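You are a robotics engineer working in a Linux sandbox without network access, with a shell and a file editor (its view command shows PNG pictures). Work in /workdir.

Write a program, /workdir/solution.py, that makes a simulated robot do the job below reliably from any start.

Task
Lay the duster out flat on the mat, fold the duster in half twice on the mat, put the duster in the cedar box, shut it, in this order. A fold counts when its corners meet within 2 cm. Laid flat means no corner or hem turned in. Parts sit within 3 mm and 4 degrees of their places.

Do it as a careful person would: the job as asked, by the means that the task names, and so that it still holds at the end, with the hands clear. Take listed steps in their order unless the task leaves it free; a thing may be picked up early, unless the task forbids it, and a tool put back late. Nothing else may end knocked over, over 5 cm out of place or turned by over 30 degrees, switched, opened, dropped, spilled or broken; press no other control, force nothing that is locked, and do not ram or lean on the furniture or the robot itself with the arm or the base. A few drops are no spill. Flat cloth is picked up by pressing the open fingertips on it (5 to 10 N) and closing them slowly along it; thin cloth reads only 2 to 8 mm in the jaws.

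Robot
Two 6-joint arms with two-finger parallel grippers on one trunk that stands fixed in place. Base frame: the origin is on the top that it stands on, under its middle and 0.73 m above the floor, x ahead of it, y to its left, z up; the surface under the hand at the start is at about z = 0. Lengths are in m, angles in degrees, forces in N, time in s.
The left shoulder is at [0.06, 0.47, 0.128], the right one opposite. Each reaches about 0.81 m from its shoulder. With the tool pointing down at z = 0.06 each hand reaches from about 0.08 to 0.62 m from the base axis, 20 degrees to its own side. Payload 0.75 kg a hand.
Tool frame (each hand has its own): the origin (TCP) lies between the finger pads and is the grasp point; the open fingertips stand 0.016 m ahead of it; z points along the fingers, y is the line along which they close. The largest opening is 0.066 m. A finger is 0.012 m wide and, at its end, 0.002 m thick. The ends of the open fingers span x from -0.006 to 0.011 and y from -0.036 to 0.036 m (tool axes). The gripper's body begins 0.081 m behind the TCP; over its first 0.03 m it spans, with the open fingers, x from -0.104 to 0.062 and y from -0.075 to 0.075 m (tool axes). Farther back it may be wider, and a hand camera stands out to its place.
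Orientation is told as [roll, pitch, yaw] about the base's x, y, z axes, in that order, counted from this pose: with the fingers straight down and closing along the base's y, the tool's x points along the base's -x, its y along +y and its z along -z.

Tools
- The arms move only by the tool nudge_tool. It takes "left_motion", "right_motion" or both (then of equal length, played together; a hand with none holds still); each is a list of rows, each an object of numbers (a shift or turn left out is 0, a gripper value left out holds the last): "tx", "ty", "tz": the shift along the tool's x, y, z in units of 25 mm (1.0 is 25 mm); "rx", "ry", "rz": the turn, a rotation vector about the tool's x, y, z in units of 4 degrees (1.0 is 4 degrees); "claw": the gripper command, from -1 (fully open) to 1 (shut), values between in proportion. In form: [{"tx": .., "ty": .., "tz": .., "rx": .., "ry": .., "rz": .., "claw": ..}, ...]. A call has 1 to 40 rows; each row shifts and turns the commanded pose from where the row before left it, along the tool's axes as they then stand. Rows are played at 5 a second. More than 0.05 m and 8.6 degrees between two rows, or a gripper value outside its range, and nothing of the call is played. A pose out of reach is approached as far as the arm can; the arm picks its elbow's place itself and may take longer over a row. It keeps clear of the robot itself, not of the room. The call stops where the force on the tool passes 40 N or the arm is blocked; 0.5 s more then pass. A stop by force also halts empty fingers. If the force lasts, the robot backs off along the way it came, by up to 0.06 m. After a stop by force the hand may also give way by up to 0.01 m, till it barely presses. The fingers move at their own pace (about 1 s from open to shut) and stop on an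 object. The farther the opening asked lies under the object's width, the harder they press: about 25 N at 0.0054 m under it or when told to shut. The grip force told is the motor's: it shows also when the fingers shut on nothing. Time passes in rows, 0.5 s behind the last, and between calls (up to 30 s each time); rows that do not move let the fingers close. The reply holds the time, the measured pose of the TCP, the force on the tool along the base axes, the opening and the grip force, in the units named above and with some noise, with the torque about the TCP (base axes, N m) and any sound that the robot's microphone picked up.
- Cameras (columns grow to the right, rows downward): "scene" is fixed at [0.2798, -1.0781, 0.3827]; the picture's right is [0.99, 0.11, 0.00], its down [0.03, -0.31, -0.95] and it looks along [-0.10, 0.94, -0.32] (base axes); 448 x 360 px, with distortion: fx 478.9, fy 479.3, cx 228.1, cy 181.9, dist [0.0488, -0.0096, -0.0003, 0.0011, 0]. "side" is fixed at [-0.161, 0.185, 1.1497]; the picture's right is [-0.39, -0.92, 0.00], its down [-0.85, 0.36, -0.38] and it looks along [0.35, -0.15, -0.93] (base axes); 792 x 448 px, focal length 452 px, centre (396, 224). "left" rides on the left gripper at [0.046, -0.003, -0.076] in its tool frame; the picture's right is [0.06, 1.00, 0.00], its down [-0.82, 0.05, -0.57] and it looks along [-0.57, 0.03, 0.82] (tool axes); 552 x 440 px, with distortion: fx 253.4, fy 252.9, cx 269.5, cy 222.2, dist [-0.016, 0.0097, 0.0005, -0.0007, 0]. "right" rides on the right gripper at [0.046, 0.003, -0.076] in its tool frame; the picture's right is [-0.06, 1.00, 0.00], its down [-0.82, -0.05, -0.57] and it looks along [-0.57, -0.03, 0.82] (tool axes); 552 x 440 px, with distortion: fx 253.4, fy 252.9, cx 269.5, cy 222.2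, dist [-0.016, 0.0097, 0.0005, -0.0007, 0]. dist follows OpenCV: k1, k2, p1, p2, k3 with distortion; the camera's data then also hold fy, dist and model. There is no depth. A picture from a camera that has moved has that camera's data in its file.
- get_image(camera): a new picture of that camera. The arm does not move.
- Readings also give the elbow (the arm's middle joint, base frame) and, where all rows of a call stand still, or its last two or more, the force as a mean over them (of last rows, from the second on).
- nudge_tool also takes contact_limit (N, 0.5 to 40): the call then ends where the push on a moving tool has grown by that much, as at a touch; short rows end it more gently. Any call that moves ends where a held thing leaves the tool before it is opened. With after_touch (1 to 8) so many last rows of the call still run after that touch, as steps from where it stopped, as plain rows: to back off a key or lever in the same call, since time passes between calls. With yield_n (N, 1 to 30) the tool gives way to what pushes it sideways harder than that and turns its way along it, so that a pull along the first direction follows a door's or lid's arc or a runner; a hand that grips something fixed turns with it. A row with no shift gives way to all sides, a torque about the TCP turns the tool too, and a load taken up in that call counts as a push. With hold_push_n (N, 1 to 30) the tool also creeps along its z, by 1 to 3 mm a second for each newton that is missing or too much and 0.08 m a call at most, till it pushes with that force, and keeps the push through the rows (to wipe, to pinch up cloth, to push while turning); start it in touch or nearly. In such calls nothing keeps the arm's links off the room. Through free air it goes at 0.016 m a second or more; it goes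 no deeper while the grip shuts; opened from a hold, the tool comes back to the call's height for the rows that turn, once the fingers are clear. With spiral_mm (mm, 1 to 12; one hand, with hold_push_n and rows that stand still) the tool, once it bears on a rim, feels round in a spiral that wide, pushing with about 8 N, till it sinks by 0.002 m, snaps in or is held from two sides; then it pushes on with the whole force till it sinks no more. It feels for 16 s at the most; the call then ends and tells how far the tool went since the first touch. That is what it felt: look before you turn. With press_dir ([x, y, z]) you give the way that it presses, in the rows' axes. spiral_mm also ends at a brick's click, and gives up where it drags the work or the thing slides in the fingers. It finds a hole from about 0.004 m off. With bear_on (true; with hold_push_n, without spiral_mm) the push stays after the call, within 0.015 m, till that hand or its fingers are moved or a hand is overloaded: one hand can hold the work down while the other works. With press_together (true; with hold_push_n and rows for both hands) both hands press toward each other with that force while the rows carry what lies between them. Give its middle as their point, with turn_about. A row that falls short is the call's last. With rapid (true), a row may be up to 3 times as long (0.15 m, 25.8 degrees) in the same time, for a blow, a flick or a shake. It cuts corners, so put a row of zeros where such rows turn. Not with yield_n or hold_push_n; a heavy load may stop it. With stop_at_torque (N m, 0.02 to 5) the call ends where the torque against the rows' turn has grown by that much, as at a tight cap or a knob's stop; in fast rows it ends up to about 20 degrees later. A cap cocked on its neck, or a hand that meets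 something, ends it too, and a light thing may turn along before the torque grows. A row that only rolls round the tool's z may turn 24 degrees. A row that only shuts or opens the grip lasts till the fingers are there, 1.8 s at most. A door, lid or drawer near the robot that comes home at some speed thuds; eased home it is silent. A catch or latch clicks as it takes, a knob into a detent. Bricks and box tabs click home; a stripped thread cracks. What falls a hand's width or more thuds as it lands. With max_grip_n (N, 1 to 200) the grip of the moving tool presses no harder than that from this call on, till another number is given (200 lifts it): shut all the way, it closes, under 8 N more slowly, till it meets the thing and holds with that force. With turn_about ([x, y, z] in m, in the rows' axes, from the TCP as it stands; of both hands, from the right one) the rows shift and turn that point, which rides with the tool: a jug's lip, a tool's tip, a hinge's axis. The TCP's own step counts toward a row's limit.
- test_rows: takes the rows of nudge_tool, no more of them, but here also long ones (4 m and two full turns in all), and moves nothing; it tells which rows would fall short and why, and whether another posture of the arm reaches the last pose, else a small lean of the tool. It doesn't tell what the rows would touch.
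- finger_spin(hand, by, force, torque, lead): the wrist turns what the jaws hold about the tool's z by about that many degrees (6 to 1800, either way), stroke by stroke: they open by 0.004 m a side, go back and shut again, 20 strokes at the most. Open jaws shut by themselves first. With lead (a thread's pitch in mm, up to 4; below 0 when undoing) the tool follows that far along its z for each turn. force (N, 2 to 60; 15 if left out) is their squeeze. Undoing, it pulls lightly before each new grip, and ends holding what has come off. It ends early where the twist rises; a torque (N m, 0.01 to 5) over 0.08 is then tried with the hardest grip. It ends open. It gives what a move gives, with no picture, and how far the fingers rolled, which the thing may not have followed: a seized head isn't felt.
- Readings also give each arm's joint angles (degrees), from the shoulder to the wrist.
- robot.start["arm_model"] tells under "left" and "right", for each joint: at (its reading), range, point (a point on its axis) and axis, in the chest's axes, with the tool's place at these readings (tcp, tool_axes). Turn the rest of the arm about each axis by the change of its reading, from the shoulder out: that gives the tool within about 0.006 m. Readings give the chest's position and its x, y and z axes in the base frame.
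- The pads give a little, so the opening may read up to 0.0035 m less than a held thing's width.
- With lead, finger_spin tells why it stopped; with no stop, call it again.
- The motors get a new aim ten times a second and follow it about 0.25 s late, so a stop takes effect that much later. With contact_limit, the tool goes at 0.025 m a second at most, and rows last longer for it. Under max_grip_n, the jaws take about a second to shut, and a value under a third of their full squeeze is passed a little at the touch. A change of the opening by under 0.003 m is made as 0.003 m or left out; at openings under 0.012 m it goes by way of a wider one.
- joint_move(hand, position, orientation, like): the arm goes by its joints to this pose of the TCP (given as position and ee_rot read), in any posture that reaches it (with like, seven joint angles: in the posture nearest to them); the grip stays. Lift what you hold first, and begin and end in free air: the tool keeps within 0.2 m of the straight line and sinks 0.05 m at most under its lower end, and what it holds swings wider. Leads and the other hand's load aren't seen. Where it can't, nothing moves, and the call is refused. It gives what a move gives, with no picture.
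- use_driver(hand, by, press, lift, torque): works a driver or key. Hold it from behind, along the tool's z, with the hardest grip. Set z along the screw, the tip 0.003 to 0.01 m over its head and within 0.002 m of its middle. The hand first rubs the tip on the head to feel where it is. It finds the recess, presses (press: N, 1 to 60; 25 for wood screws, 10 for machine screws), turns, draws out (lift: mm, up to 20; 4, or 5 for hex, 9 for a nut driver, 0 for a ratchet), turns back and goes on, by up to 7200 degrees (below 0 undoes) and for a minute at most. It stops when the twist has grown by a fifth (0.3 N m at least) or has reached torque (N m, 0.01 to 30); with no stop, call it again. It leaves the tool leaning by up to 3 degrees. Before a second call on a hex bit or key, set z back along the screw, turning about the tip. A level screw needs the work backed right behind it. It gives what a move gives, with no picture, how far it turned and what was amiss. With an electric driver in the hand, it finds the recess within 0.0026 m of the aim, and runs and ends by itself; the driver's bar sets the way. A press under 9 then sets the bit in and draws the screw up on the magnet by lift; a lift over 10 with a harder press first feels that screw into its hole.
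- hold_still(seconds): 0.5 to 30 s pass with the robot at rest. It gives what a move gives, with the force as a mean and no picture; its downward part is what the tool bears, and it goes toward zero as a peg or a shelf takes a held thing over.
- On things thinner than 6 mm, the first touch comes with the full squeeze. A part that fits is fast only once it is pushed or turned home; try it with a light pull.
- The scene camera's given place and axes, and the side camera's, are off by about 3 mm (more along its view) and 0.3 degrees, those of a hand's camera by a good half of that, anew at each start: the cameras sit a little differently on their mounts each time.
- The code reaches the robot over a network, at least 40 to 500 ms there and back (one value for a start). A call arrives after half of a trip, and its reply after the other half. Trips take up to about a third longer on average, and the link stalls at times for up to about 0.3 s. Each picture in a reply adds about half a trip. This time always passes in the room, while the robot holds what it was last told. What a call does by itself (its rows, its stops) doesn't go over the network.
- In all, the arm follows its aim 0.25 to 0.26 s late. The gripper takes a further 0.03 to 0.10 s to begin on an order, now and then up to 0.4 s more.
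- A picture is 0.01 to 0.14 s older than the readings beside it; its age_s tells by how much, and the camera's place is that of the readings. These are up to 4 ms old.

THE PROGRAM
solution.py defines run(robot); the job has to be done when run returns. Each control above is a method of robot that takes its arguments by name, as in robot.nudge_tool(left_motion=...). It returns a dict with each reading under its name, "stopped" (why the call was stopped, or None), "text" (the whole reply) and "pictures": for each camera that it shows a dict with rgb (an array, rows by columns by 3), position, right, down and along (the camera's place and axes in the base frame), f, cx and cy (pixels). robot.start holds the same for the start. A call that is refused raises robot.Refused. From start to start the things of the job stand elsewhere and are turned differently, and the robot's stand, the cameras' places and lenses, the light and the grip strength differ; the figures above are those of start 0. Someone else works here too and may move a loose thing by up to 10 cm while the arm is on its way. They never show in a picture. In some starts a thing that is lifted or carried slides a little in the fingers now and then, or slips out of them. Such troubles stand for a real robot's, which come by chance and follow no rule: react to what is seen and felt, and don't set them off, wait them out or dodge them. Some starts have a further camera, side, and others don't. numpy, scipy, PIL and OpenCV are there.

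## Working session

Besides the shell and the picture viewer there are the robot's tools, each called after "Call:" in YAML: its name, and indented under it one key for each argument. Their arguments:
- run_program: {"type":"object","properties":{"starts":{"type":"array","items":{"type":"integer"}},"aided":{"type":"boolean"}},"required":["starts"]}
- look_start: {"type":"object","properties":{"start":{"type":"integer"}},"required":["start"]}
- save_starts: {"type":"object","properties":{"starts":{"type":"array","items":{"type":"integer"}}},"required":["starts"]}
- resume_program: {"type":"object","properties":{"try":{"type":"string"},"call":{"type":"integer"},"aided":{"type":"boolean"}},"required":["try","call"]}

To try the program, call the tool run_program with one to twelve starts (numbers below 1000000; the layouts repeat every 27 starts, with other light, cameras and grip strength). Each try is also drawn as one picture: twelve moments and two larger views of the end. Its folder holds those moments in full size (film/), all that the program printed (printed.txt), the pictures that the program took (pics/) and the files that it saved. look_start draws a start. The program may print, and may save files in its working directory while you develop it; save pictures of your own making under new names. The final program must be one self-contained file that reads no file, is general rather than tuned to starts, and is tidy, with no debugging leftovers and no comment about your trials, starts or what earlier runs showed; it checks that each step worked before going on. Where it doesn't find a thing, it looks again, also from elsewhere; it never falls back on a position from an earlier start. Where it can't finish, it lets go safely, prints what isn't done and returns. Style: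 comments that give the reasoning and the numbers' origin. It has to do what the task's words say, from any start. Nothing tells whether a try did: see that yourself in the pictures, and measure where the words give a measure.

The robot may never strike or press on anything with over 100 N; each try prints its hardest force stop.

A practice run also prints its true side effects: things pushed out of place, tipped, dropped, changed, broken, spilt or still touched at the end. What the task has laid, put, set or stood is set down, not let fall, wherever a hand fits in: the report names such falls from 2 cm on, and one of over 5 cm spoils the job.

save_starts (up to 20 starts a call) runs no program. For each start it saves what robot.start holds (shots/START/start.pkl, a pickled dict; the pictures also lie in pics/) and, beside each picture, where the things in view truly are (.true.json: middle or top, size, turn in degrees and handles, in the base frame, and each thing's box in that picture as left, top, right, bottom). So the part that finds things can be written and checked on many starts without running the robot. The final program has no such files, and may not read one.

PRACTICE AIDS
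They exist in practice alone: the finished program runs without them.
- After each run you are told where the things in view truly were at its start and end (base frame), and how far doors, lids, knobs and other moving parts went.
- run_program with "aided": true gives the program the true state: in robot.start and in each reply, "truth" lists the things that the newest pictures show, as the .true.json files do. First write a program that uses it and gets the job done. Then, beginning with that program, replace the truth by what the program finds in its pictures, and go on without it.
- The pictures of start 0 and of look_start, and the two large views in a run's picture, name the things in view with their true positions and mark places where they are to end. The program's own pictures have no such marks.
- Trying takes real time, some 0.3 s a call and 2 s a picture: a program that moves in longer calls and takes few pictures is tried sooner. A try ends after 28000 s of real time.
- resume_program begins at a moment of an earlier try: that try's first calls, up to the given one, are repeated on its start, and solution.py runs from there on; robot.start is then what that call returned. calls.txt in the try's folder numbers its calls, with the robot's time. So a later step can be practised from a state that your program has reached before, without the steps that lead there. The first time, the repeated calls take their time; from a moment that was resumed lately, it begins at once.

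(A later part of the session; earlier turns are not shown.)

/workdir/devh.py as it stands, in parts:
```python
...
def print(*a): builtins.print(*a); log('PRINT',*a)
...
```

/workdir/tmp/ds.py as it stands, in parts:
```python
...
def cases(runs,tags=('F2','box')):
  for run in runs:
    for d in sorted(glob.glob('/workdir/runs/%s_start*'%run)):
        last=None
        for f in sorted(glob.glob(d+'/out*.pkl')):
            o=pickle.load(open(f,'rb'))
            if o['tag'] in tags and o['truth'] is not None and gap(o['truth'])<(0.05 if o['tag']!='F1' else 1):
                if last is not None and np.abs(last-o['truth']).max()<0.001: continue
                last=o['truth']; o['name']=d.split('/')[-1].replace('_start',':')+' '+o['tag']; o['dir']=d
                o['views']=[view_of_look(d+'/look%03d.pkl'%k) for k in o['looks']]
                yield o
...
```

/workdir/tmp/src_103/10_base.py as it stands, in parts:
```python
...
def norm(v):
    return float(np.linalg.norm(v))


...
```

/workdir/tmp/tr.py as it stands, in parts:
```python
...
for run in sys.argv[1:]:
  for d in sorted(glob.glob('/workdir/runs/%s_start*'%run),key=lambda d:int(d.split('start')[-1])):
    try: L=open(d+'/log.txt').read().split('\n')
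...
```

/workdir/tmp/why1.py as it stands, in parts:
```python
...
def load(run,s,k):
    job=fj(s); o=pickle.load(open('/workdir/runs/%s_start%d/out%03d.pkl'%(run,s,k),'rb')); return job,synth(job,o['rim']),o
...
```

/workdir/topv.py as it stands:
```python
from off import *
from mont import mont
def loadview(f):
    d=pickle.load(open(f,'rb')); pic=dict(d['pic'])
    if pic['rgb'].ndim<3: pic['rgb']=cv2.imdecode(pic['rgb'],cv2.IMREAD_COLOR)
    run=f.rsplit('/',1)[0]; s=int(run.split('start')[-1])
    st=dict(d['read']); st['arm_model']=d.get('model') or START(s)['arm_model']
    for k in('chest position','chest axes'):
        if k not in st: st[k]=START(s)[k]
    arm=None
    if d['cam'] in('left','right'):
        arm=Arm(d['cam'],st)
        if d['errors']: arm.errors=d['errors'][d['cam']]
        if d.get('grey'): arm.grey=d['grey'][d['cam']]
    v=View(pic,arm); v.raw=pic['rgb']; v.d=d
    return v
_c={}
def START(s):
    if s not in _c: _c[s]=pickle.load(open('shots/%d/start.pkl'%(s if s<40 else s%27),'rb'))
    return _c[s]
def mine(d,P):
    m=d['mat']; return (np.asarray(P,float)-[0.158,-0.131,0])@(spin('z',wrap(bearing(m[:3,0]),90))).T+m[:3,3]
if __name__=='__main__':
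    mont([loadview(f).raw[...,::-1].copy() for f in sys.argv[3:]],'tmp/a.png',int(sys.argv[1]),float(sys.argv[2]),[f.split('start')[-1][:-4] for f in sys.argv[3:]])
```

View /workdir/tmp/a.png

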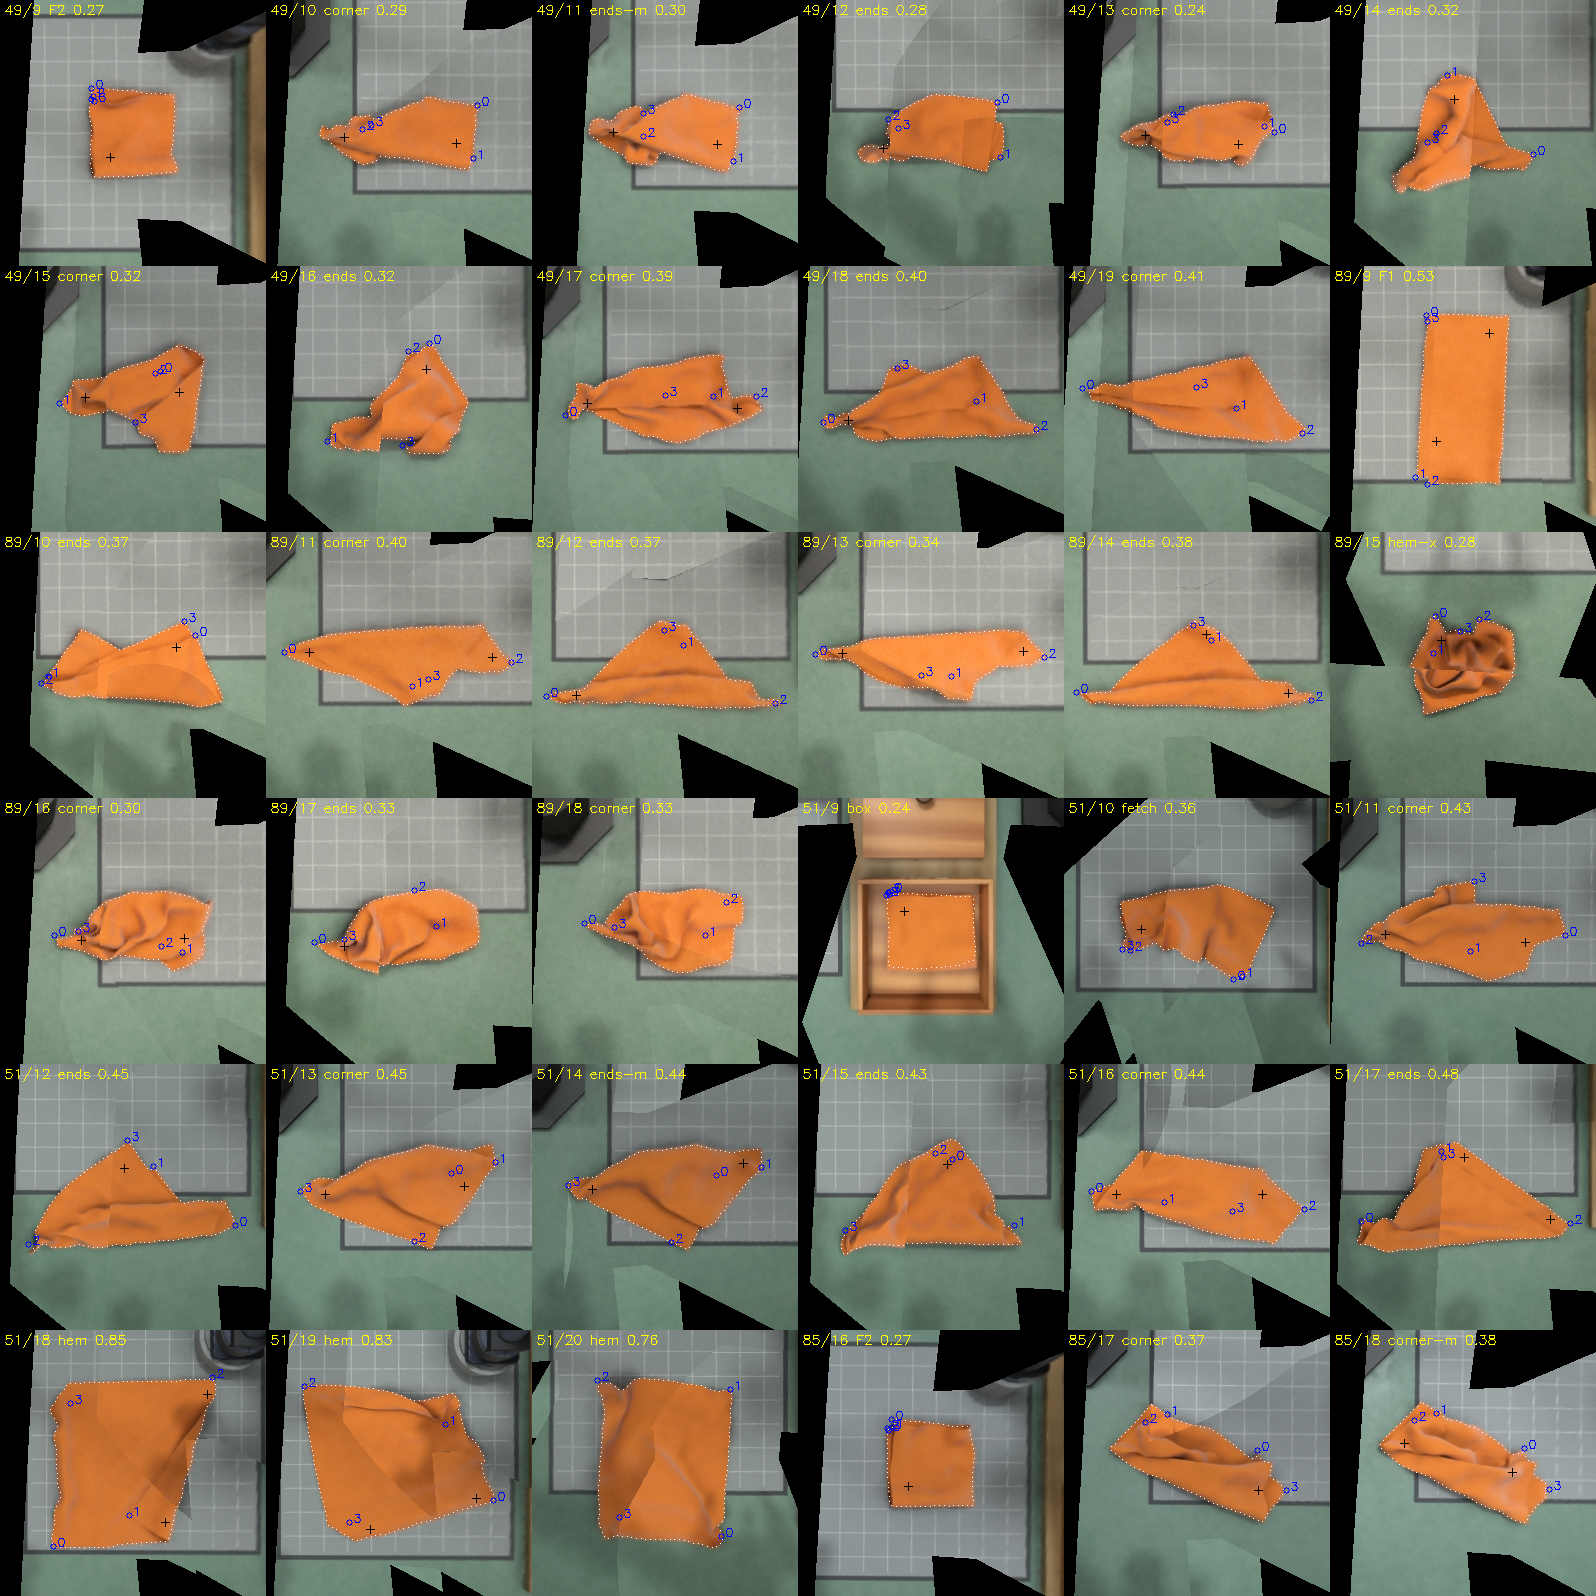

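```bash
cd /workdir && cat > tmp/tr2.py <<'E'
import sys,re,glob,pickle,numpy as np
rows=[]
for run in sys.argv[1:]:
  for d in sorted(glob.glob('/workdir/runs/%s_start*'%run),key=lambda d:int(d.split('start')[-1])):
    O=[pickle.load(open(f,'rb')) for f in sorted(glob.glob(d+'/out*.pkl'))]
    for i,o in enumerate(O):
        if o['tag'] in('corner','fetch') and o['truth'] is not None:
            r=o['rim']; g=np.linalg.norm(r[:,None]-r,axis=2); a,b=np.unravel_index(g.argmax(),g.shape)
            if r[a,1]>r[b,1]: a,b=b,a
            t=o['truth'][:,:2]; da,db=[np.sort(np.linalg.norm(t-r[k],axis=1))[:2]*1000 for k in(a,b)]
            rows.append((g.max(),'%s/%d %s L%3d op %.2f held %3d %3d trail %3d %3d -> %s'%(d.split('/')[-1].replace('_start',':'),i+1,o['tag'],g.max()*1000,o['open'],*da,*db,' | '.join('%s %.2f'%(p['tag'],p['open']) for p in O[i+1:i+5]))))
for r in sorted(rows): print(r[1])
E
python3 tmp/tr2.py 084 091 095 097 103
```

```text
095:70/6 corner L171 op 0.18 held  74 111 trail   6  55 -> corner 0.23 | corner 0.24 | corner 0.36 | ends 0.37
095:70/8 corner L194 op 0.24 held  52 102 trail   4  21 -> corner 0.36 | ends 0.37 | corner 0.36 | ends 0.48
095:70/7 corner L194 op 0.23 held   4  33 trail  59 105 -> corner 0.24 | corner 0.36 | ends 0.37 | corner 0.36
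091:57/11 corner L196 op 0.23 held  81  84 trail 116 117 -> ends 0.28 | corner 0.37 | ends 0.49 | hem-m 0.48
091:48/10 corner L218 op 0.24 held  52 125 trail  77  93 -> corner 0.29 | ends-m 0.31 | corner 0.33 | ends 0.45
091:55/6 corner L244 op 0.38 held  49  58 trail 123 131 -> corner 0.26 | corner 0.27 | ends 0.40 | corner 0.35
091:49/15 corner L246 op 0.32 held   3 126 trail  75  84 -> ends 0.32 | corner 0.39 | ends 0.40 | corner 0.41
091:55/8 corner L249 op 0.27 held  86  95 trail  12  58 -> ends 0.40 | corner 0.35 | ends 0.46 | hem 0.70
084:41/6 corner L250 op 0.28 held   5  50 trail   4  91 -> ends 0.18 | corner 0.43 | ends 0.30 | corner 0.33
091:49/13 corner L251 op 0.24 held  80  93 trail  18  22 -> ends 0.32 | corner 0.32 | ends 0.32 | corner 0.39
084:40/10 corner L251 op 0.36 held  58 143 trail  18 108 -> corner 0.37 | ends 0.50 | corner 0.38 | ends 0.53
091:55/7 corner L254 op 0.26 held   2  42 trail  54 101 -> corner 0.27 | ends 0.40 | corner 0.35 | ends 0.46
091:51/10 fetch L256 op 0.36 held   5  13 trail 123 134 -> corner 0.43 | ends 0.45 | corner 0.45 | ends-m 0.44
103:89/16 corner L258 op 0.30 held  14  40 trail  89 104 -> ends 0.33 | corner 0.33
103:89/18 corner L260 op 0.33 held   6  44 trail  25  83 -> 
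091:49/10 corner L265 op 0.29 held  70  87 trail   2  84 -> ends-m 0.30 | ends 0.28 | corner 0.24 | ends 0.32
091:48/11 corner L267 op 0.29 held  89 120 trail  29  99 -> ends-m 0.31 | corner 0.33 | ends 0.45 | corner-m 0.50
084:40/8 corner L269 op 0.45 held  80 173 trail   3  51 -> ends 0.48 | corner 0.36 | corner 0.37 | ends 0.50
091:59/10 fetch L269 op 0.29 held  24  40 trail  79 148 -> corner 0.40 | ends 0.32 | corner 0.39 | ends 0.49
091:58/13 corner L269 op 0.40 held  16 127 trail  15  69 -> corner 0.47 | ends 0.51 | hem 0.88 | hem 1.00
091:59/11 corner L277 op 0.40 held  53  55 trail  85 144 -> ends 0.32 | corner 0.39 | ends 0.49 | corner 0.49
103:95/21 fetch L278 op 0.34 held   6  13 trail  97 148 -> corner 0.48 | ends 0.45 | corner 0.39
103:92/21 corner L279 op 0.44 held  63  95 trail   2 173 -> ends-m 0.51
084:46/5 corner L289 op 0.41 held  23  92 trail  35  82 -> ends 0.52 | corner 0.58 | ends 0.51 | hem 0.77
091:59/13 corner L293 op 0.39 held  54  87 trail   4  51 -> ends 0.49 | corner 0.49 | ends 0.53 | hem 0.85
103:91/23 fetch L294 op 0.39 held  31 103 trail   6 140 -> 
095:60/14 corner L295 op 0.30 held  53 148 trail   5 111 -> ends 0.52 | hem 1.01 | hem 1.01 | F1 0.51
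103:95/24 corner L295 op 0.39 held  25 111 trail  31 118 -> 
103:85/17 corner L295 op 0.37 held  70 108 trail   5  80 -> corner-m 0.38 | ends 0.37
091:48/7 corner L296 op 0.33 held  14  39 trail 111 127 -> ends-m 0.30 | ends-m 0.27 | corner 0.24 | corner 0.29
084:40/11 corner L298 op 0.37 held   5 210 trail  44  98 -> ends 0.50 | corner 0.38 | ends 0.53 | hem 1.00
091:48/13 corner L300 op 0.33 held  42 123 trail  28 117 -> ends 0.45 | corner-m 0.50
095:60/6 corner L305 op 0.31 held   3 126 trail   4 150 -> ends 0.36 | hem 0.47 | hem-m 0.52 | hem-m 0.55
097:77/2 corner L305 op 0.37 held   3 208 trail   1 123 -> ends 0.65 | hem 0.99 | hem 1.02 | slide 1.03
084:41/2 corner L308 op 0.33 held  13 219 trail  17 106 -> ends 0.53 | corner 0.50 | ends 0.51 | corner 0.28
091:49/2 corner L310 op 0.28 held   5 195 trail  27  85 -> ends 0.59 | hem 0.77 | hem 1.01 | hem 1.01
084:40/13 corner L311 op 0.38 held   8 163 trail   5 159 -> ends 0.53 | hem 1.00 | hem 1.00
084:41/12 corner L315 op 0.31 held   5 248 trail   2  70 -> ends 0.68 | corner 0.37 | ends 0.49
097:76/2 corner L315 op 0.38 held   7 248 trail   4  59 -> ends 0.49 | corner 0.54 | ends 0.56 | hem 0.96
095:60/11 corner L317 op 0.57 held  50 127 trail   3 121 -> ends-m 0.53 | ends-m 0.54 | corner 0.30 | ends 0.52
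103:93/2 corner L318 op 0.30 held  15 133 trail  11 102 -> ends 0.39 | hem 0.66 | hem 0.64 | hem 0.74
091:49/17 corner L319 op 0.39 held   6 162 trail  21  80 -> ends 0.40 | corner 0.41
084:36/2 corner L321 op 0.45 held   2 161 trail  13 169 -> ends 0.54 | hem 0.79 | hem-x 0.76 | hem 0.65
084:38/15 corner L322 op 0.39 held  11 169 trail  24 192 -> 
091:59/15 corner L323 op 0.49 held   4 248 trail  10 102 -> ends 0.53 | hem 0.85 | hem 1.01 | brush 0.97
095:68/5 corner L323 op 0.42 held  25 134 trail   1 125 -> ends 0.54 | hem 0.82 | hem 0.97 | hem 1.02
084:39/2 corner L324 op 0.39 held   8 123 trail   6 164 -> ends 0.35 | corner 0.40 | ends 0.56 | hem-m 0.57
103:95/22 corner L325 op 0.48 held  21 133 trail   0  88 -> ends 0.45 | corner 0.39
091:55/2 corner L325 op 0.37 held   3 175 trail  20 121 -> ends 0.42 | corner-m 0.43 | corner-m 0.45 | corner 0.38
091:51/13 corner L327 op 0.45 held   2 204 trail   3  77 -> ends-m 0.44 | ends 0.43 | corner 0.44 | ends 0.48
103:93/7 corner L330 op 0.55 held  58 177 trail   3 117 -> ends 0.54 | hem 0.57 | hem 0.80 | hem 0.98
097:82/2 corner L330 op 0.35 held   4 140 trail   4 137 -> ends 0.43 | hem 1.02 | hem 1.02 | F1 0.53
095:65/2 corner L330 op 0.42 held  42 197 trail   4 100 -> ends 0.47 | hem 0.62 | hem 1.01 | hem 1.01
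103:84/2 corner L330 op 0.43 held  45 171 trail   5 163 -> ends 0.52 | hem 0.59 | hem-m 0.58 | hem 0.91
084:38/13 corner L333 op 0.44 held  12 155 trail  23 204 -> ends 0.46 | corner 0.39
084:41/10 corner L334 op 0.33 held   5 234 trail   2 118 -> ends 0.31 | corner 0.31 | ends 0.68 | corner 0.37
091:58/2 corner L334 op 0.35 held   5 177 trail   9 165 -> ends 0.56 | hem 1.01 | brush 1.01 | brush 1.01
095:66/2 corner L334 op 0.36 held  22 191 trail   1  76 -> ends 0.46 | hem 0.98 | brush 0.98 | brush 0.98
103:91/7 corner L334 op 0.34 held   6 163 trail   4 173 -> ends 0.43 | hem 0.51 | hem-m 0.51 | ends 0.52
091:55/10 corner L335 op 0.35 held   4 109 trail  11 158 -> ends 0.46 | hem 0.70 | hem 0.72 | hem 0.98
091:51/11 corner L336 op 0.43 held   5 181 trail  13 160 -> ends 0.45 | corner 0.45 | ends-m 0.44 | ends 0.43
095:67/2 corner L336 op 0.38 held   9 240 trail   1  95 -> ends 0.44 | hem 0.99 | hem 0.97 | brush 0.98
103:95/2 corner L337 op 0.32 held   6 194 trail   1  79 -> ends 0.33 | corner 0.39 | ends 0.37 | hem 0.74
091:57/2 corner L337 op 0.51 held   9 148 trail   5 156 -> ends 0.53 | hem 0.90 | hem 1.03 | slide 1.03
084:41/8 corner L338 op 0.43 held   4 214 trail   2 140 -> ends 0.30 | corner 0.33 | ends 0.31 | corner 0.31
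091:54/2 corner L339 op 0.41 held   8 213 trail  90 116 -> ends 0.37 | corner 0.47 | ends 0.55 | hem 1.01
103:89/2 corner L339 op 0.39 held  31 186 trail   3 104 -> ends 0.49 | hem-x 0.51 | ends 0.50 | hem 1.00
084:40/4 corner L339 op 0.36 held   7 188 trail   5 135 -> ends 0.48 | corner-m 0.49 | corner-m 0.49 | corner 0.45
095:68/2 corner L340 op 0.47 held  14 178 trail   4 165 -> ends 0.52 | hem-m 0.54 | corner 0.42 | ends 0.54
097:76/4 corner L340 op 0.54 held   4 212 trail  27 158 -> ends 0.56 | hem 0.96 | hem 0.97 | hem 1.03
095:70/2 corner L343 op 0.32 held  11 178 trail   3 111 -> ends 0.51 | hem-m 0.52 | hem-m 0.53 | corner 0.18
091:48/2 corner L345 op 0.47 held  25 179 trail   5 153 -> ends-m 0.47 | ends 0.45 | hem 0.62 | hem-x 0.24
097:73/2 corner L345 op 0.48 held  25 214 trail  11 116 -> ends 0.53 | hem-m 0.57 | hem 0.88 | hem 0.73
091:52/2 corner L346 op 0.40 held   9 194 trail   9 151 -> ends 0.58 | hem 1.01 | hem 1.02 | F1 0.52
095:63/2 corner L346 op 0.47 held  20 164 trail   3 122 -> ends 0.53 | hem 1.00 | hem 1.00 | F1 0.52
091:51/2 corner L348 op 0.46 held  21 173 trail   5 194 -> ends 0.56 | hem 1.02 | hem 1.03 | F1 0.53
091:51/16 corner L348 op 0.44 held   2 120 trail   5 115 -> ends 0.48 | hem 0.85 | hem 0.83 | hem 0.76
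097:75/2 corner L349 op 0.40 held   7 177 trail   5 155 -> ends 0.47 | hem 0.75 | hem 1.00 | brush 0.95
103:90/2 corner L349 op 0.43 held   1 165 trail   3 153 -> ends 0.54 | hem-m 0.54 | hem 0.90 | hem 1.04
084:38/5 corner L349 op 0.37 held   4 173 trail  10 145 -> ends 0.43 | corner 0.38 | ends 0.40 | corner 0.40
084:45/2 corner L350 op 0.46 held   9 225 trail   4 134 -> ends-m 0.44 | ends 0.51 | hem-m 0.49 | hem 1.02
103:91/4 corner L351 op 0.36 held  15 160 trail   5 177 -> ends 0.33 | hem-x 0.31 | corner 0.34 | ends 0.43
091:58/14 corner L351 op 0.47 held   2 240 trail   5 160 -> ends 0.51 | hem 0.88 | hem 1.00 | slide 1.02
103:91/2 corner L352 op 0.38 held  17 159 trail   3 122 -> ends 0.32 | corner 0.36 | ends 0.33 | hem-x 0.31
097:79/2 corner L352 op 0.43 held   4 191 trail   6 175 -> ends 0.55 | hem 1.03 | hem 1.03 | F1 0.53
091:56/2 corner L353 op 0.43 held   3 211 trail   4 145 -> ends 0.48 | hem 1.00 | brush 1.02 | hem 1.03
084:38/2 corner L353 op 0.41 held  22 208 trail   4 141 -> ends-m 0.41 | ends 0.48 | corner 0.37 | ends 0.43
084:46/2 corner L354 op 0.47 held  23 206 trail   6 104 -> ends-m 0.44 | ends 0.47 | corner 0.41 | ends 0.52
084:41/4 corner L354 op 0.50 held   2 175 trail   0 163 -> ends 0.51 | corner 0.28 | ends 0.18 | corner 0.43
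084:38/7 corner L354 op 0.38 held   3 195 trail   6 159 -> ends 0.40 | corner 0.40 | ends 0.42 | corner 0.40
097:83/2 corner L354 op 0.36 held   5 139 trail   4 141 -> ends 0.55 | hem-x 0.52 | ends 0.57 | hem 1.03
103:92/2 corner L356 op 0.42 held   6 172 trail   6 150 -> ends 0.47 | hem 0.42 | hem-m 0.45 | corner 0.47
084:37/2 corner L356 op 0.44 held   3 168 trail   2 153 -> ends 0.50 | corner 0.59 | ends-m 0.56 | ends 0.47
097:78/2 corner L357 op 0.51 held  11 130 trail   5 178 -> ends 0.54 | hem 1.03 | hem 1.03 | F1 0.53
095:64/2 corner L357 op 0.49 held   5 159 trail   6 148 -> ends 0.55 | hem 1.02 | brush 1.02 | hem 1.02
084:42/2 corner L358 op 0.49 held   6 210 trail   5 151 -> ends 0.48 | hem-x 0.57 | ends 0.53 | hem 1.01
095:69/2 corner L358 op 0.50 held   7 221 trail   4 168 -> ends 0.56 | hem 0.55 | ends 0.54 | hem 0.64
103:92/7 corner L358 op 0.42 held   3 182 trail   4 177 -> ends 0.50 | hem 0.83 | hem 0.83 | hem 0.97
103:86/2 corner L358 op 0.41 held   4 179 trail  10 201 -> ends 0.48 | hem 1.02 | hem 1.02 | F1 0.52
084:43/2 corner L359 op 0.50 held   4 233 trail   5 141 -> ends 0.53 | hem 1.03 | slide 1.03 | slide 1.03
103:88/2 corner L360 op 0.40 held   4 171 trail   7 145 -> ends 0.55 | hem 1.03 | hem 1.04 | F1 0.53
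103:92/6 corner L360 op 0.47 held   4 198 trail   2 158 -> corner 0.42 | ends 0.50 | hem 0.83 | hem 0.83
091:50/2 corner L360 op 0.44 held  24 206 trail   5 132 -> ends 0.51 | hem 0.51 | ends 0.40 | corner 0.31
084:39/4 corner L362 op 0.40 held   1 158 trail   2 119 -> ends 0.56 | hem-m 0.57 | hem 0.74 | hem 0.96
095:61/2 corner L362 op 0.49 held  10 173 trail   4 155 -> ends 0.59 | hem 1.00 | brush 0.98 | hem 0.92
091:49/19 corner L362 op 0.41 held  13 178 trail   6 119 -> 
103:85/2 corner L363 op 0.53 held   3 164 trail   6 192 -> ends 0.55 | hem 0.50 | ends 0.42 | hem 0.78
095:70/9 corner L364 op 0.36 held   5 146 trail  19 204 -> ends 0.37 | corner 0.36 | ends 0.48 | hem 0.58
084:38/9 corner L365 op 0.40 held   3 197 trail   0 178 -> ends 0.42 | corner 0.40 | ends 0.44 | corner 0.44
084:37/4 corner L365 op 0.59 held   0 196 trail   5 151 -> ends-m 0.56 | ends 0.47 | hem 1.00 | hem 1.00
091:53/2 corner L365 op 0.61 held   5 169 trail   5 151 -> ends 0.55 | hem 1.03 | brush 1.04 | hem 1.00
097:81/2 corner L366 op 0.53 held   8 160 trail   4 214 -> ends 0.58 | hem 1.03 | hem 1.03 | F1 0.52
097:80/2 corner L367 op 0.54 held   3 178 trail   7 192 -> ends 0.59 | hem 1.01 | hem 1.02 | F1 0.52
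084:40/2 corner L368 op 0.51 held   5 201 trail   5 135 -> ends 0.52 | corner 0.36 | ends 0.48 | corner-m 0.49
091:57/13 corner L368 op 0.37 held   2 192 trail   5 145 -> ends 0.49 | hem-m 0.48 | hem 0.56 | hem 0.95
091:50/6 corner L369 op 0.31 held   2 157 trail   9 163 -> ends 0.50 | hem 0.71 | hem 0.79 | hem 0.99
084:47/2 corner L369 op 0.44 held   7 164 trail   4 172 -> ends-m 0.41 | ends 0.54 | hem 1.02 | hem 1.02
091:59/2 corner L370 op 0.54 held   5 191 trail   5 181 -> ends 0.56 | hem 1.01 | hem 1.01 | F1 0.52
095:62/2 corner L370 op 0.49 held   4 177 trail   4 196 -> ends 0.49 | hem 0.73 | ends 0.51 | hem 0.80
103:94/2 corner L370 op 0.54 held   4 203 trail   6 153 -> ends 0.55 | hem 0.92 | hem 1.03 | hem 1.03
084:44/2 corner L371 op 0.46 held   5 216 trail   5 136 -> ends 0.60 | hem 1.01 | hem 1.02 | F1 0.52
097:72/2 corner L372 op 0.48 held   5 136 trail   5 188 -> ends 0.60 | hem 0.92 | hem 0.98 | brush 0.96
103:87/2 corner L372 op 0.52 held   1 206 trail  17 161 -> ends 0.58 | hem 1.01 | hem 1.02 | F1 0.53
091:54/4 corner L372 op 0.47 held   2 192 trail   4 152 -> ends 0.55 | hem 1.01 | hem 1.01 | brush 1.01
084:38/11 corner L372 op 0.40 held   4 173 trail   6 178 -> ends 0.44 | corner 0.44 | ends 0.46 | corner 0.39
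097:74/2 corner L373 op 0.50 held   7 157 trail   5 215 -> ends 0.55 | hem 1.02 | hem 1.02 | F1 0.53
095:60/2 corner L373 op 0.46 held   3 192 trail   5 139 -> ends 0.55 | hem-m 0.57 | hem-m 0.56 | corner 0.31
103:89/13 corner L375 op 0.34 held   4 174 trail   3 157 -> ends 0.38 | hem-x 0.28 | corner 0.30 | ends 0.33
084:46/7 corner L375 op 0.58 held   9 182 trail   3 184 -> ends 0.51 | hem 0.77 | hem 1.00 | brush 1.00
084:41/14 corner L375 op 0.37 held   6 178 trail   2 205 -> ends 0.49
095:71/2 corner L375 op 0.55 held   3 170 trail   4 181 -> ends 0.53 | hem 0.96 | brush 0.98 | hem 0.96
103:89/11 corner L377 op 0.40 held   3 219 trail   2 141 -> ends 0.37 | corner 0.34 | ends 0.38 | hem-x 0.28
095:70/11 corner L378 op 0.36 held   0 170 trail   4 152 -> ends 0.48 | hem 0.58 | hem 0.83 | hem 0.98
103:95/4 corner L378 op 0.39 held   2 190 trail   6 155 -> ends 0.37 | hem 0.74 | hem 0.97 | iron 0.97
```

```bash
cd /workdir && cat > tmp/tr3.py <<'E'
import sys,re,glob,pickle,numpy as np
rows=[]
def ends(o):
    r=o['rim']; g=np.linalg.norm(r[:,None]-r,axis=2); a,b=np.unravel_index(g.argmax(),g.shape); return r[[a,b]],g.max()
for run in sys.argv[1:]:
  for d in sorted(glob.glob('/workdir/runs/%s_start*'%run),key=lambda d:int(d.split('start')[-1])):
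    O=[pickle.load(open(f,'rb')) for f in sorted(glob.glob(d+'/out*.pkl'))]
    for i,o in enumerate(O[:-1]):
        if o['tag']!='start' and O[i+1]['tag']=='corner' and 'marks' in o:
            e,L=ends(o); m=o['marks'][0]; de=np.linalg.norm(e-m,axis=1).min()
            t=o['truth'][:,:2]; dt=np.sort(np.linalg.norm(t-m,axis=1))[:2]*1000
            rows.append((de<0.06,L,'%s/%d %-7s L%3d op %.2f %s true %3d %3d -> L%3d %s'%(d.split('/')[-1].replace('_start',':'),i+1,o['tag'],L*1000,o['open'],'END ' if de<0.06 else 'SIDE',*dt,ends(O[i+1])[1]*1000,' | '.join('%s %.2f'%(p['tag'],p['open']) for p in O[i+1:i+6]))))
for r in sorted(rows): print(r[-1])
E
python3 tmp/tr3.py 084 091 095 097 103
```

```text
103:85/16 F2      L190 op 0.27 SIDE true  98 101 -> L295 corner 0.37 | corner-m 0.38 | ends 0.37
091:49/9 F2      L193 op 0.27 SIDE true  96 100 -> L265 corner 0.29 | ends-m 0.30 | ends 0.28 | corner 0.24 | ends 0.32
103:89/15 hem-x   L197 op 0.28 SIDE true  25  34 -> L258 corner 0.30 | ends 0.33 | corner 0.33
091:57/10 F2      L200 op 0.31 SIDE true  93  97 -> L196 corner 0.23 | ends 0.28 | corner 0.37 | ends 0.49 | hem-m 0.48
091:48/6 hem-x   L200 op 0.24 SIDE true  11  44 -> L296 corner 0.33 | ends-m 0.30 | ends-m 0.27 | corner 0.24 | corner 0.29
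091:49/14 ends    L235 op 0.32 SIDE true  41  63 -> L246 corner 0.32 | ends 0.32 | corner 0.39 | ends 0.40 | corner 0.41
091:49/16 ends    L238 op 0.32 SIDE true  42  43 -> L319 corner 0.39 | ends 0.40 | corner 0.41
103:91/6 hem-x   L239 op 0.31 SIDE true  38  46 -> L334 corner 0.34 | ends 0.43 | hem 0.51 | hem-m 0.51 | ends 0.52
091:55/6 corner  L244 op 0.38 SIDE true  20  39 -> L254 corner 0.26 | corner 0.27 | ends 0.40 | corner 0.35 | ends 0.46
091:48/9 ends-m  L250 op 0.27 SIDE true  61  73 -> L218 corner 0.24 | corner 0.29 | ends-m 0.31 | corner 0.33 | ends 0.45
091:48/12 ends-m  L277 op 0.31 SIDE true  22  62 -> L300 corner 0.33 | ends 0.45 | corner-m 0.50
084:40/9 ends    L285 op 0.48 SIDE true  37  90 -> L251 corner 0.36 | corner 0.37 | ends 0.50 | corner 0.38 | ends 0.53
091:51/15 ends    L296 op 0.43 SIDE true  12  27 -> L348 corner 0.44 | ends 0.48 | hem 0.85 | hem 0.83 | hem 0.76
103:89/10 ends    L296 op 0.37 SIDE true  36  44 -> L377 corner 0.40 | ends 0.37 | corner 0.34 | ends 0.38 | hem-x 0.28
084:46/6 ends    L301 op 0.52 SIDE true  43 110 -> L375 corner 0.58 | ends 0.51 | hem 0.77 | hem 1.00 | brush 1.00
084:40/12 ends    L309 op 0.50 SIDE true  42 110 -> L311 corner 0.38 | ends 0.53 | hem 1.00 | hem 1.00
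091:55/5 corner-m L320 op 0.45 SIDE true  84  91 -> L244 corner 0.38 | corner 0.26 | corner 0.27 | ends 0.40 | corner 0.35
095:60/13 ends-m  L321 op 0.54 SIDE true  23  78 -> L295 corner 0.30 | ends 0.52 | hem 1.01 | hem 1.01 | F1 0.51
084:41/3 ends    L327 op 0.53 SIDE true  43  80 -> L354 corner 0.50 | ends 0.51 | corner 0.28 | ends 0.18 | corner 0.43
103:95/23 ends    L328 op 0.45 SIDE true  26  43 -> L295 corner 0.39
097:76/3 ends    L336 op 0.49 SIDE true  40 140 -> L340 corner 0.54 | ends 0.56 | hem 0.96 | hem 0.97 | hem 1.03
091:51/12 ends    L336 op 0.45 SIDE true  45  48 -> L327 corner 0.45 | ends-m 0.44 | ends 0.43 | corner 0.44 | ends 0.48
084:40/7 corner-m L345 op 0.49 SIDE true  93 127 -> L269 corner 0.45 | ends 0.48 | corner 0.36 | corner 0.37 | ends 0.50
084:41/5 ends    L348 op 0.51 SIDE true  32  34 -> L250 corner 0.28 | ends 0.18 | corner 0.43 | ends 0.30 | corner 0.33
095:70/5 hem-m   L355 op 0.53 SIDE true  79 117 -> L171 corner 0.18 | corner 0.23 | corner 0.24 | corner 0.36 | ends 0.37
084:38/12 ends    L362 op 0.44 SIDE true  25  45 -> L333 corner 0.44 | ends 0.46 | corner 0.39
084:46/4 ends    L365 op 0.47 SIDE true  27  45 -> L289 corner 0.41 | ends 0.52 | corner 0.58 | ends 0.51 | hem 0.77
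095:60/10 hem-m   L370 op 0.55 SIDE true  96  97 -> L317 corner 0.57 | ends-m 0.53 | ends-m 0.54 | corner 0.30 | ends 0.52
084:37/3 ends    L370 op 0.50 SIDE true  35  45 -> L365 corner 0.59 | ends-m 0.56 | ends 0.47 | hem 1.00 | hem 1.00
095:68/4 hem-m   L372 op 0.54 SIDE true  44  55 -> L323 corner 0.42 | ends 0.54 | hem 0.82 | hem 0.97 | hem 1.02
095:60/5 hem-m   L376 op 0.56 SIDE true  78  90 -> L305 corner 0.31 | ends 0.36 | hem 0.47 | hem-m 0.52 | hem-m 0.55
095:70/6 corner  L171 op 0.18 END  true  19  39 -> L194 corner 0.23 | corner 0.24 | corner 0.36 | ends 0.37 | corner 0.36
091:58/12 box     L184 op 0.25 END  true  86  92 -> L269 corner 0.40 | corner 0.47 | ends 0.51 | hem 0.88 | hem 1.00
091:57/12 ends    L185 op 0.28 END  true  46  78 -> L368 corner 0.37 | ends 0.49 | hem-m 0.48 | hem 0.56 | hem 0.95
103:92/20 F2      L185 op 0.27 END  true  95  99 -> L279 corner 0.44 | ends-m 0.51
095:70/8 corner  L194 op 0.24 END  true  34  46 -> L364 corner 0.36 | ends 0.37 | corner 0.36 | ends 0.48 | hem 0.58
095:70/7 corner  L194 op 0.23 END  true  30  69 -> L194 corner 0.24 | corner 0.36 | ends 0.37 | corner 0.36 | ends 0.48
091:48/10 corner  L218 op 0.24 END  true  40  53 -> L267 corner 0.29 | ends-m 0.31 | corner 0.33 | ends 0.45 | corner-m 0.50
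084:41/7 ends    L235 op 0.18 END  true  22  47 -> L338 corner 0.43 | ends 0.30 | corner 0.33 | ends 0.31 | corner 0.31
091:49/12 ends    L244 op 0.28 END  true  42  49 -> L251 corner 0.24 | ends 0.32 | corner 0.32 | ends 0.32 | corner 0.39
084:40/10 corner  L251 op 0.36 END  true  33  66 -> L298 corner 0.37 | ends 0.50 | corner 0.38 | ends 0.53 | hem 1.00
091:55/7 corner  L254 op 0.26 END  true  33  73 -> L249 corner 0.27 | ends 0.40 | corner 0.35 | ends 0.46 | hem 0.70
091:51/10 fetch   L256 op 0.36 END  true  39  45 -> L336 corner 0.43 | ends 0.45 | corner 0.45 | ends-m 0.44 | ends 0.43
091:59/12 ends    L264 op 0.32 END  true   8  42 -> L293 corner 0.39 | ends 0.49 | corner 0.49 | ends 0.53 | hem 0.85
103:89/17 ends    L268 op 0.33 END  true  11  49 -> L260 corner 0.33
091:59/10 fetch   L269 op 0.29 END  true  40  47 -> L277 corner 0.40 | ends 0.32 | corner 0.39 | ends 0.49 | corner 0.49
091:58/13 corner  L269 op 0.40 END  true  46  47 -> L351 corner 0.47 | ends 0.51 | hem 0.88 | hem 1.00 | slide 1.02
103:95/21 fetch   L278 op 0.34 END  true  35  50 -> L325 corner 0.48 | ends 0.45 | corner 0.39
091:55/9 ends    L279 op 0.40 END  true  45  59 -> L335 corner 0.35 | ends 0.46 | hem 0.70 | hem 0.72 | hem 0.98
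091:59/14 ends    L290 op 0.49 END  true  43  76 -> L323 corner 0.49 | ends 0.53 | hem 0.85 | hem 1.01 | brush 0.97
084:38/14 ends    L306 op 0.46 END  true  34 180 -> L322 corner 0.39
084:39/3 ends    L325 op 0.35 END  true  48 151 -> L362 corner 0.40 | ends 0.56 | hem-m 0.57 | hem 0.74 | hem 0.96
103:95/3 ends    L332 op 0.33 END  true  42 166 -> L378 corner 0.39 | ends 0.37 | hem 0.74 | hem 0.97 | iron 0.97
103:93/6 hem     L333 op 0.74 END  true  41 170 -> L330 corner 0.55 | ends 0.54 | hem 0.57 | hem 0.80 | hem 0.98
084:41/11 ends    L337 op 0.31 END  true  45 175 -> L315 corner 0.31 | ends 0.68 | corner 0.37 | ends 0.49
084:41/13 ends    L339 op 0.68 END  true  42  96 -> L375 corner 0.37 | ends 0.49
084:41/9 ends    L343 op 0.30 END  true  46 179 -> L334 corner 0.33 | ends 0.31 | corner 0.31 | ends 0.68 | corner 0.37
103:91/3 ends    L346 op 0.32 END  true  39 132 -> L351 corner 0.36 | ends 0.33 | hem-x 0.31 | corner 0.34 | ends 0.43
084:38/8 ends    L348 op 0.40 END  true  42 179 -> L365 corner 0.40 | ends 0.42 | corner 0.40 | ends 0.44 | corner 0.44
095:70/10 ends    L348 op 0.37 END  true  39 186 -> L378 corner 0.36 | ends 0.48 | hem 0.58 | hem 0.83 | hem 0.98
103:92/5 hem-m   L355 op 0.45 END  true  45 144 -> L360 corner 0.47 | corner 0.42 | ends 0.50 | hem 0.83 | hem 0.83
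084:38/4 ends    L356 op 0.48 END  true  44 162 -> L349 corner 0.37 | ends 0.43 | corner 0.38 | ends 0.40 | corner 0.40
091:49/18 ends    L358 op 0.40 END  true  41 118 -> L362 corner 0.41
084:40/3 ends    L360 op 0.52 END  true  43 198 -> L339 corner 0.36 | ends 0.48 | corner-m 0.49 | corner-m 0.49 | corner 0.45
103:92/6 corner  L360 op 0.47 END  true  43 158 -> L358 corner 0.42 | ends 0.50 | hem 0.83 | hem 0.83 | hem 0.97
084:38/6 ends    L361 op 0.43 END  true  44 195 -> L354 corner 0.38 | ends 0.40 | corner 0.40 | ends 0.42 | corner 0.40
091:54/3 ends    L362 op 0.37 END  true  47 197 -> L372 corner 0.47 | ends 0.55 | hem 1.01 | hem 1.01 | brush 1.01
084:38/10 ends    L362 op 0.42 END  true  42 195 -> L372 corner 0.40 | ends 0.44 | corner 0.44 | ends 0.46 | corner 0.39
091:50/5 ends    L369 op 0.40 END  true  45 180 -> L369 corner 0.31 | ends 0.50 | hem 0.71 | hem 0.79 | hem 0.99
103:89/12 ends    L379 op 0.37 END  true  48 183 -> L375 corner 0.34 | ends 0.38 | hem-x 0.28 | corner 0.30 | ends 0.33
```

```bash
cd /workdir && cat > tmp/tr4.py <<'E'
import sys,re,glob,pickle,numpy as np
F=[]
def ends(o):
    r=o['rim']; g=np.linalg.norm(r[:,None]-r,axis=2); a,b=np.unravel_index(g.argmax(),g.shape); return r[[a,b]],g.max()
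for run in sys.argv[1:]:
  for d in sorted(glob.glob('/workdir/runs/%s_start*'%run),key=lambda d:int(d.split('start')[-1])):
    fs=sorted(glob.glob(d+'/out*.pkl')); O=[pickle.load(open(f,'rb')) for f in fs]
    for i,o in enumerate(O[:-1]):
        if o['tag']=='ends' and O[i+1]['tag'].startswith('corner') and ends(o)[1]>0.3: F.append(fs[i])
print(' '.join(F[:42]))
E
python3 outv.py 7 0.44 $(python3 tmp/tr4.py 103 097 095 091 084)
```

```text
(no output)
```

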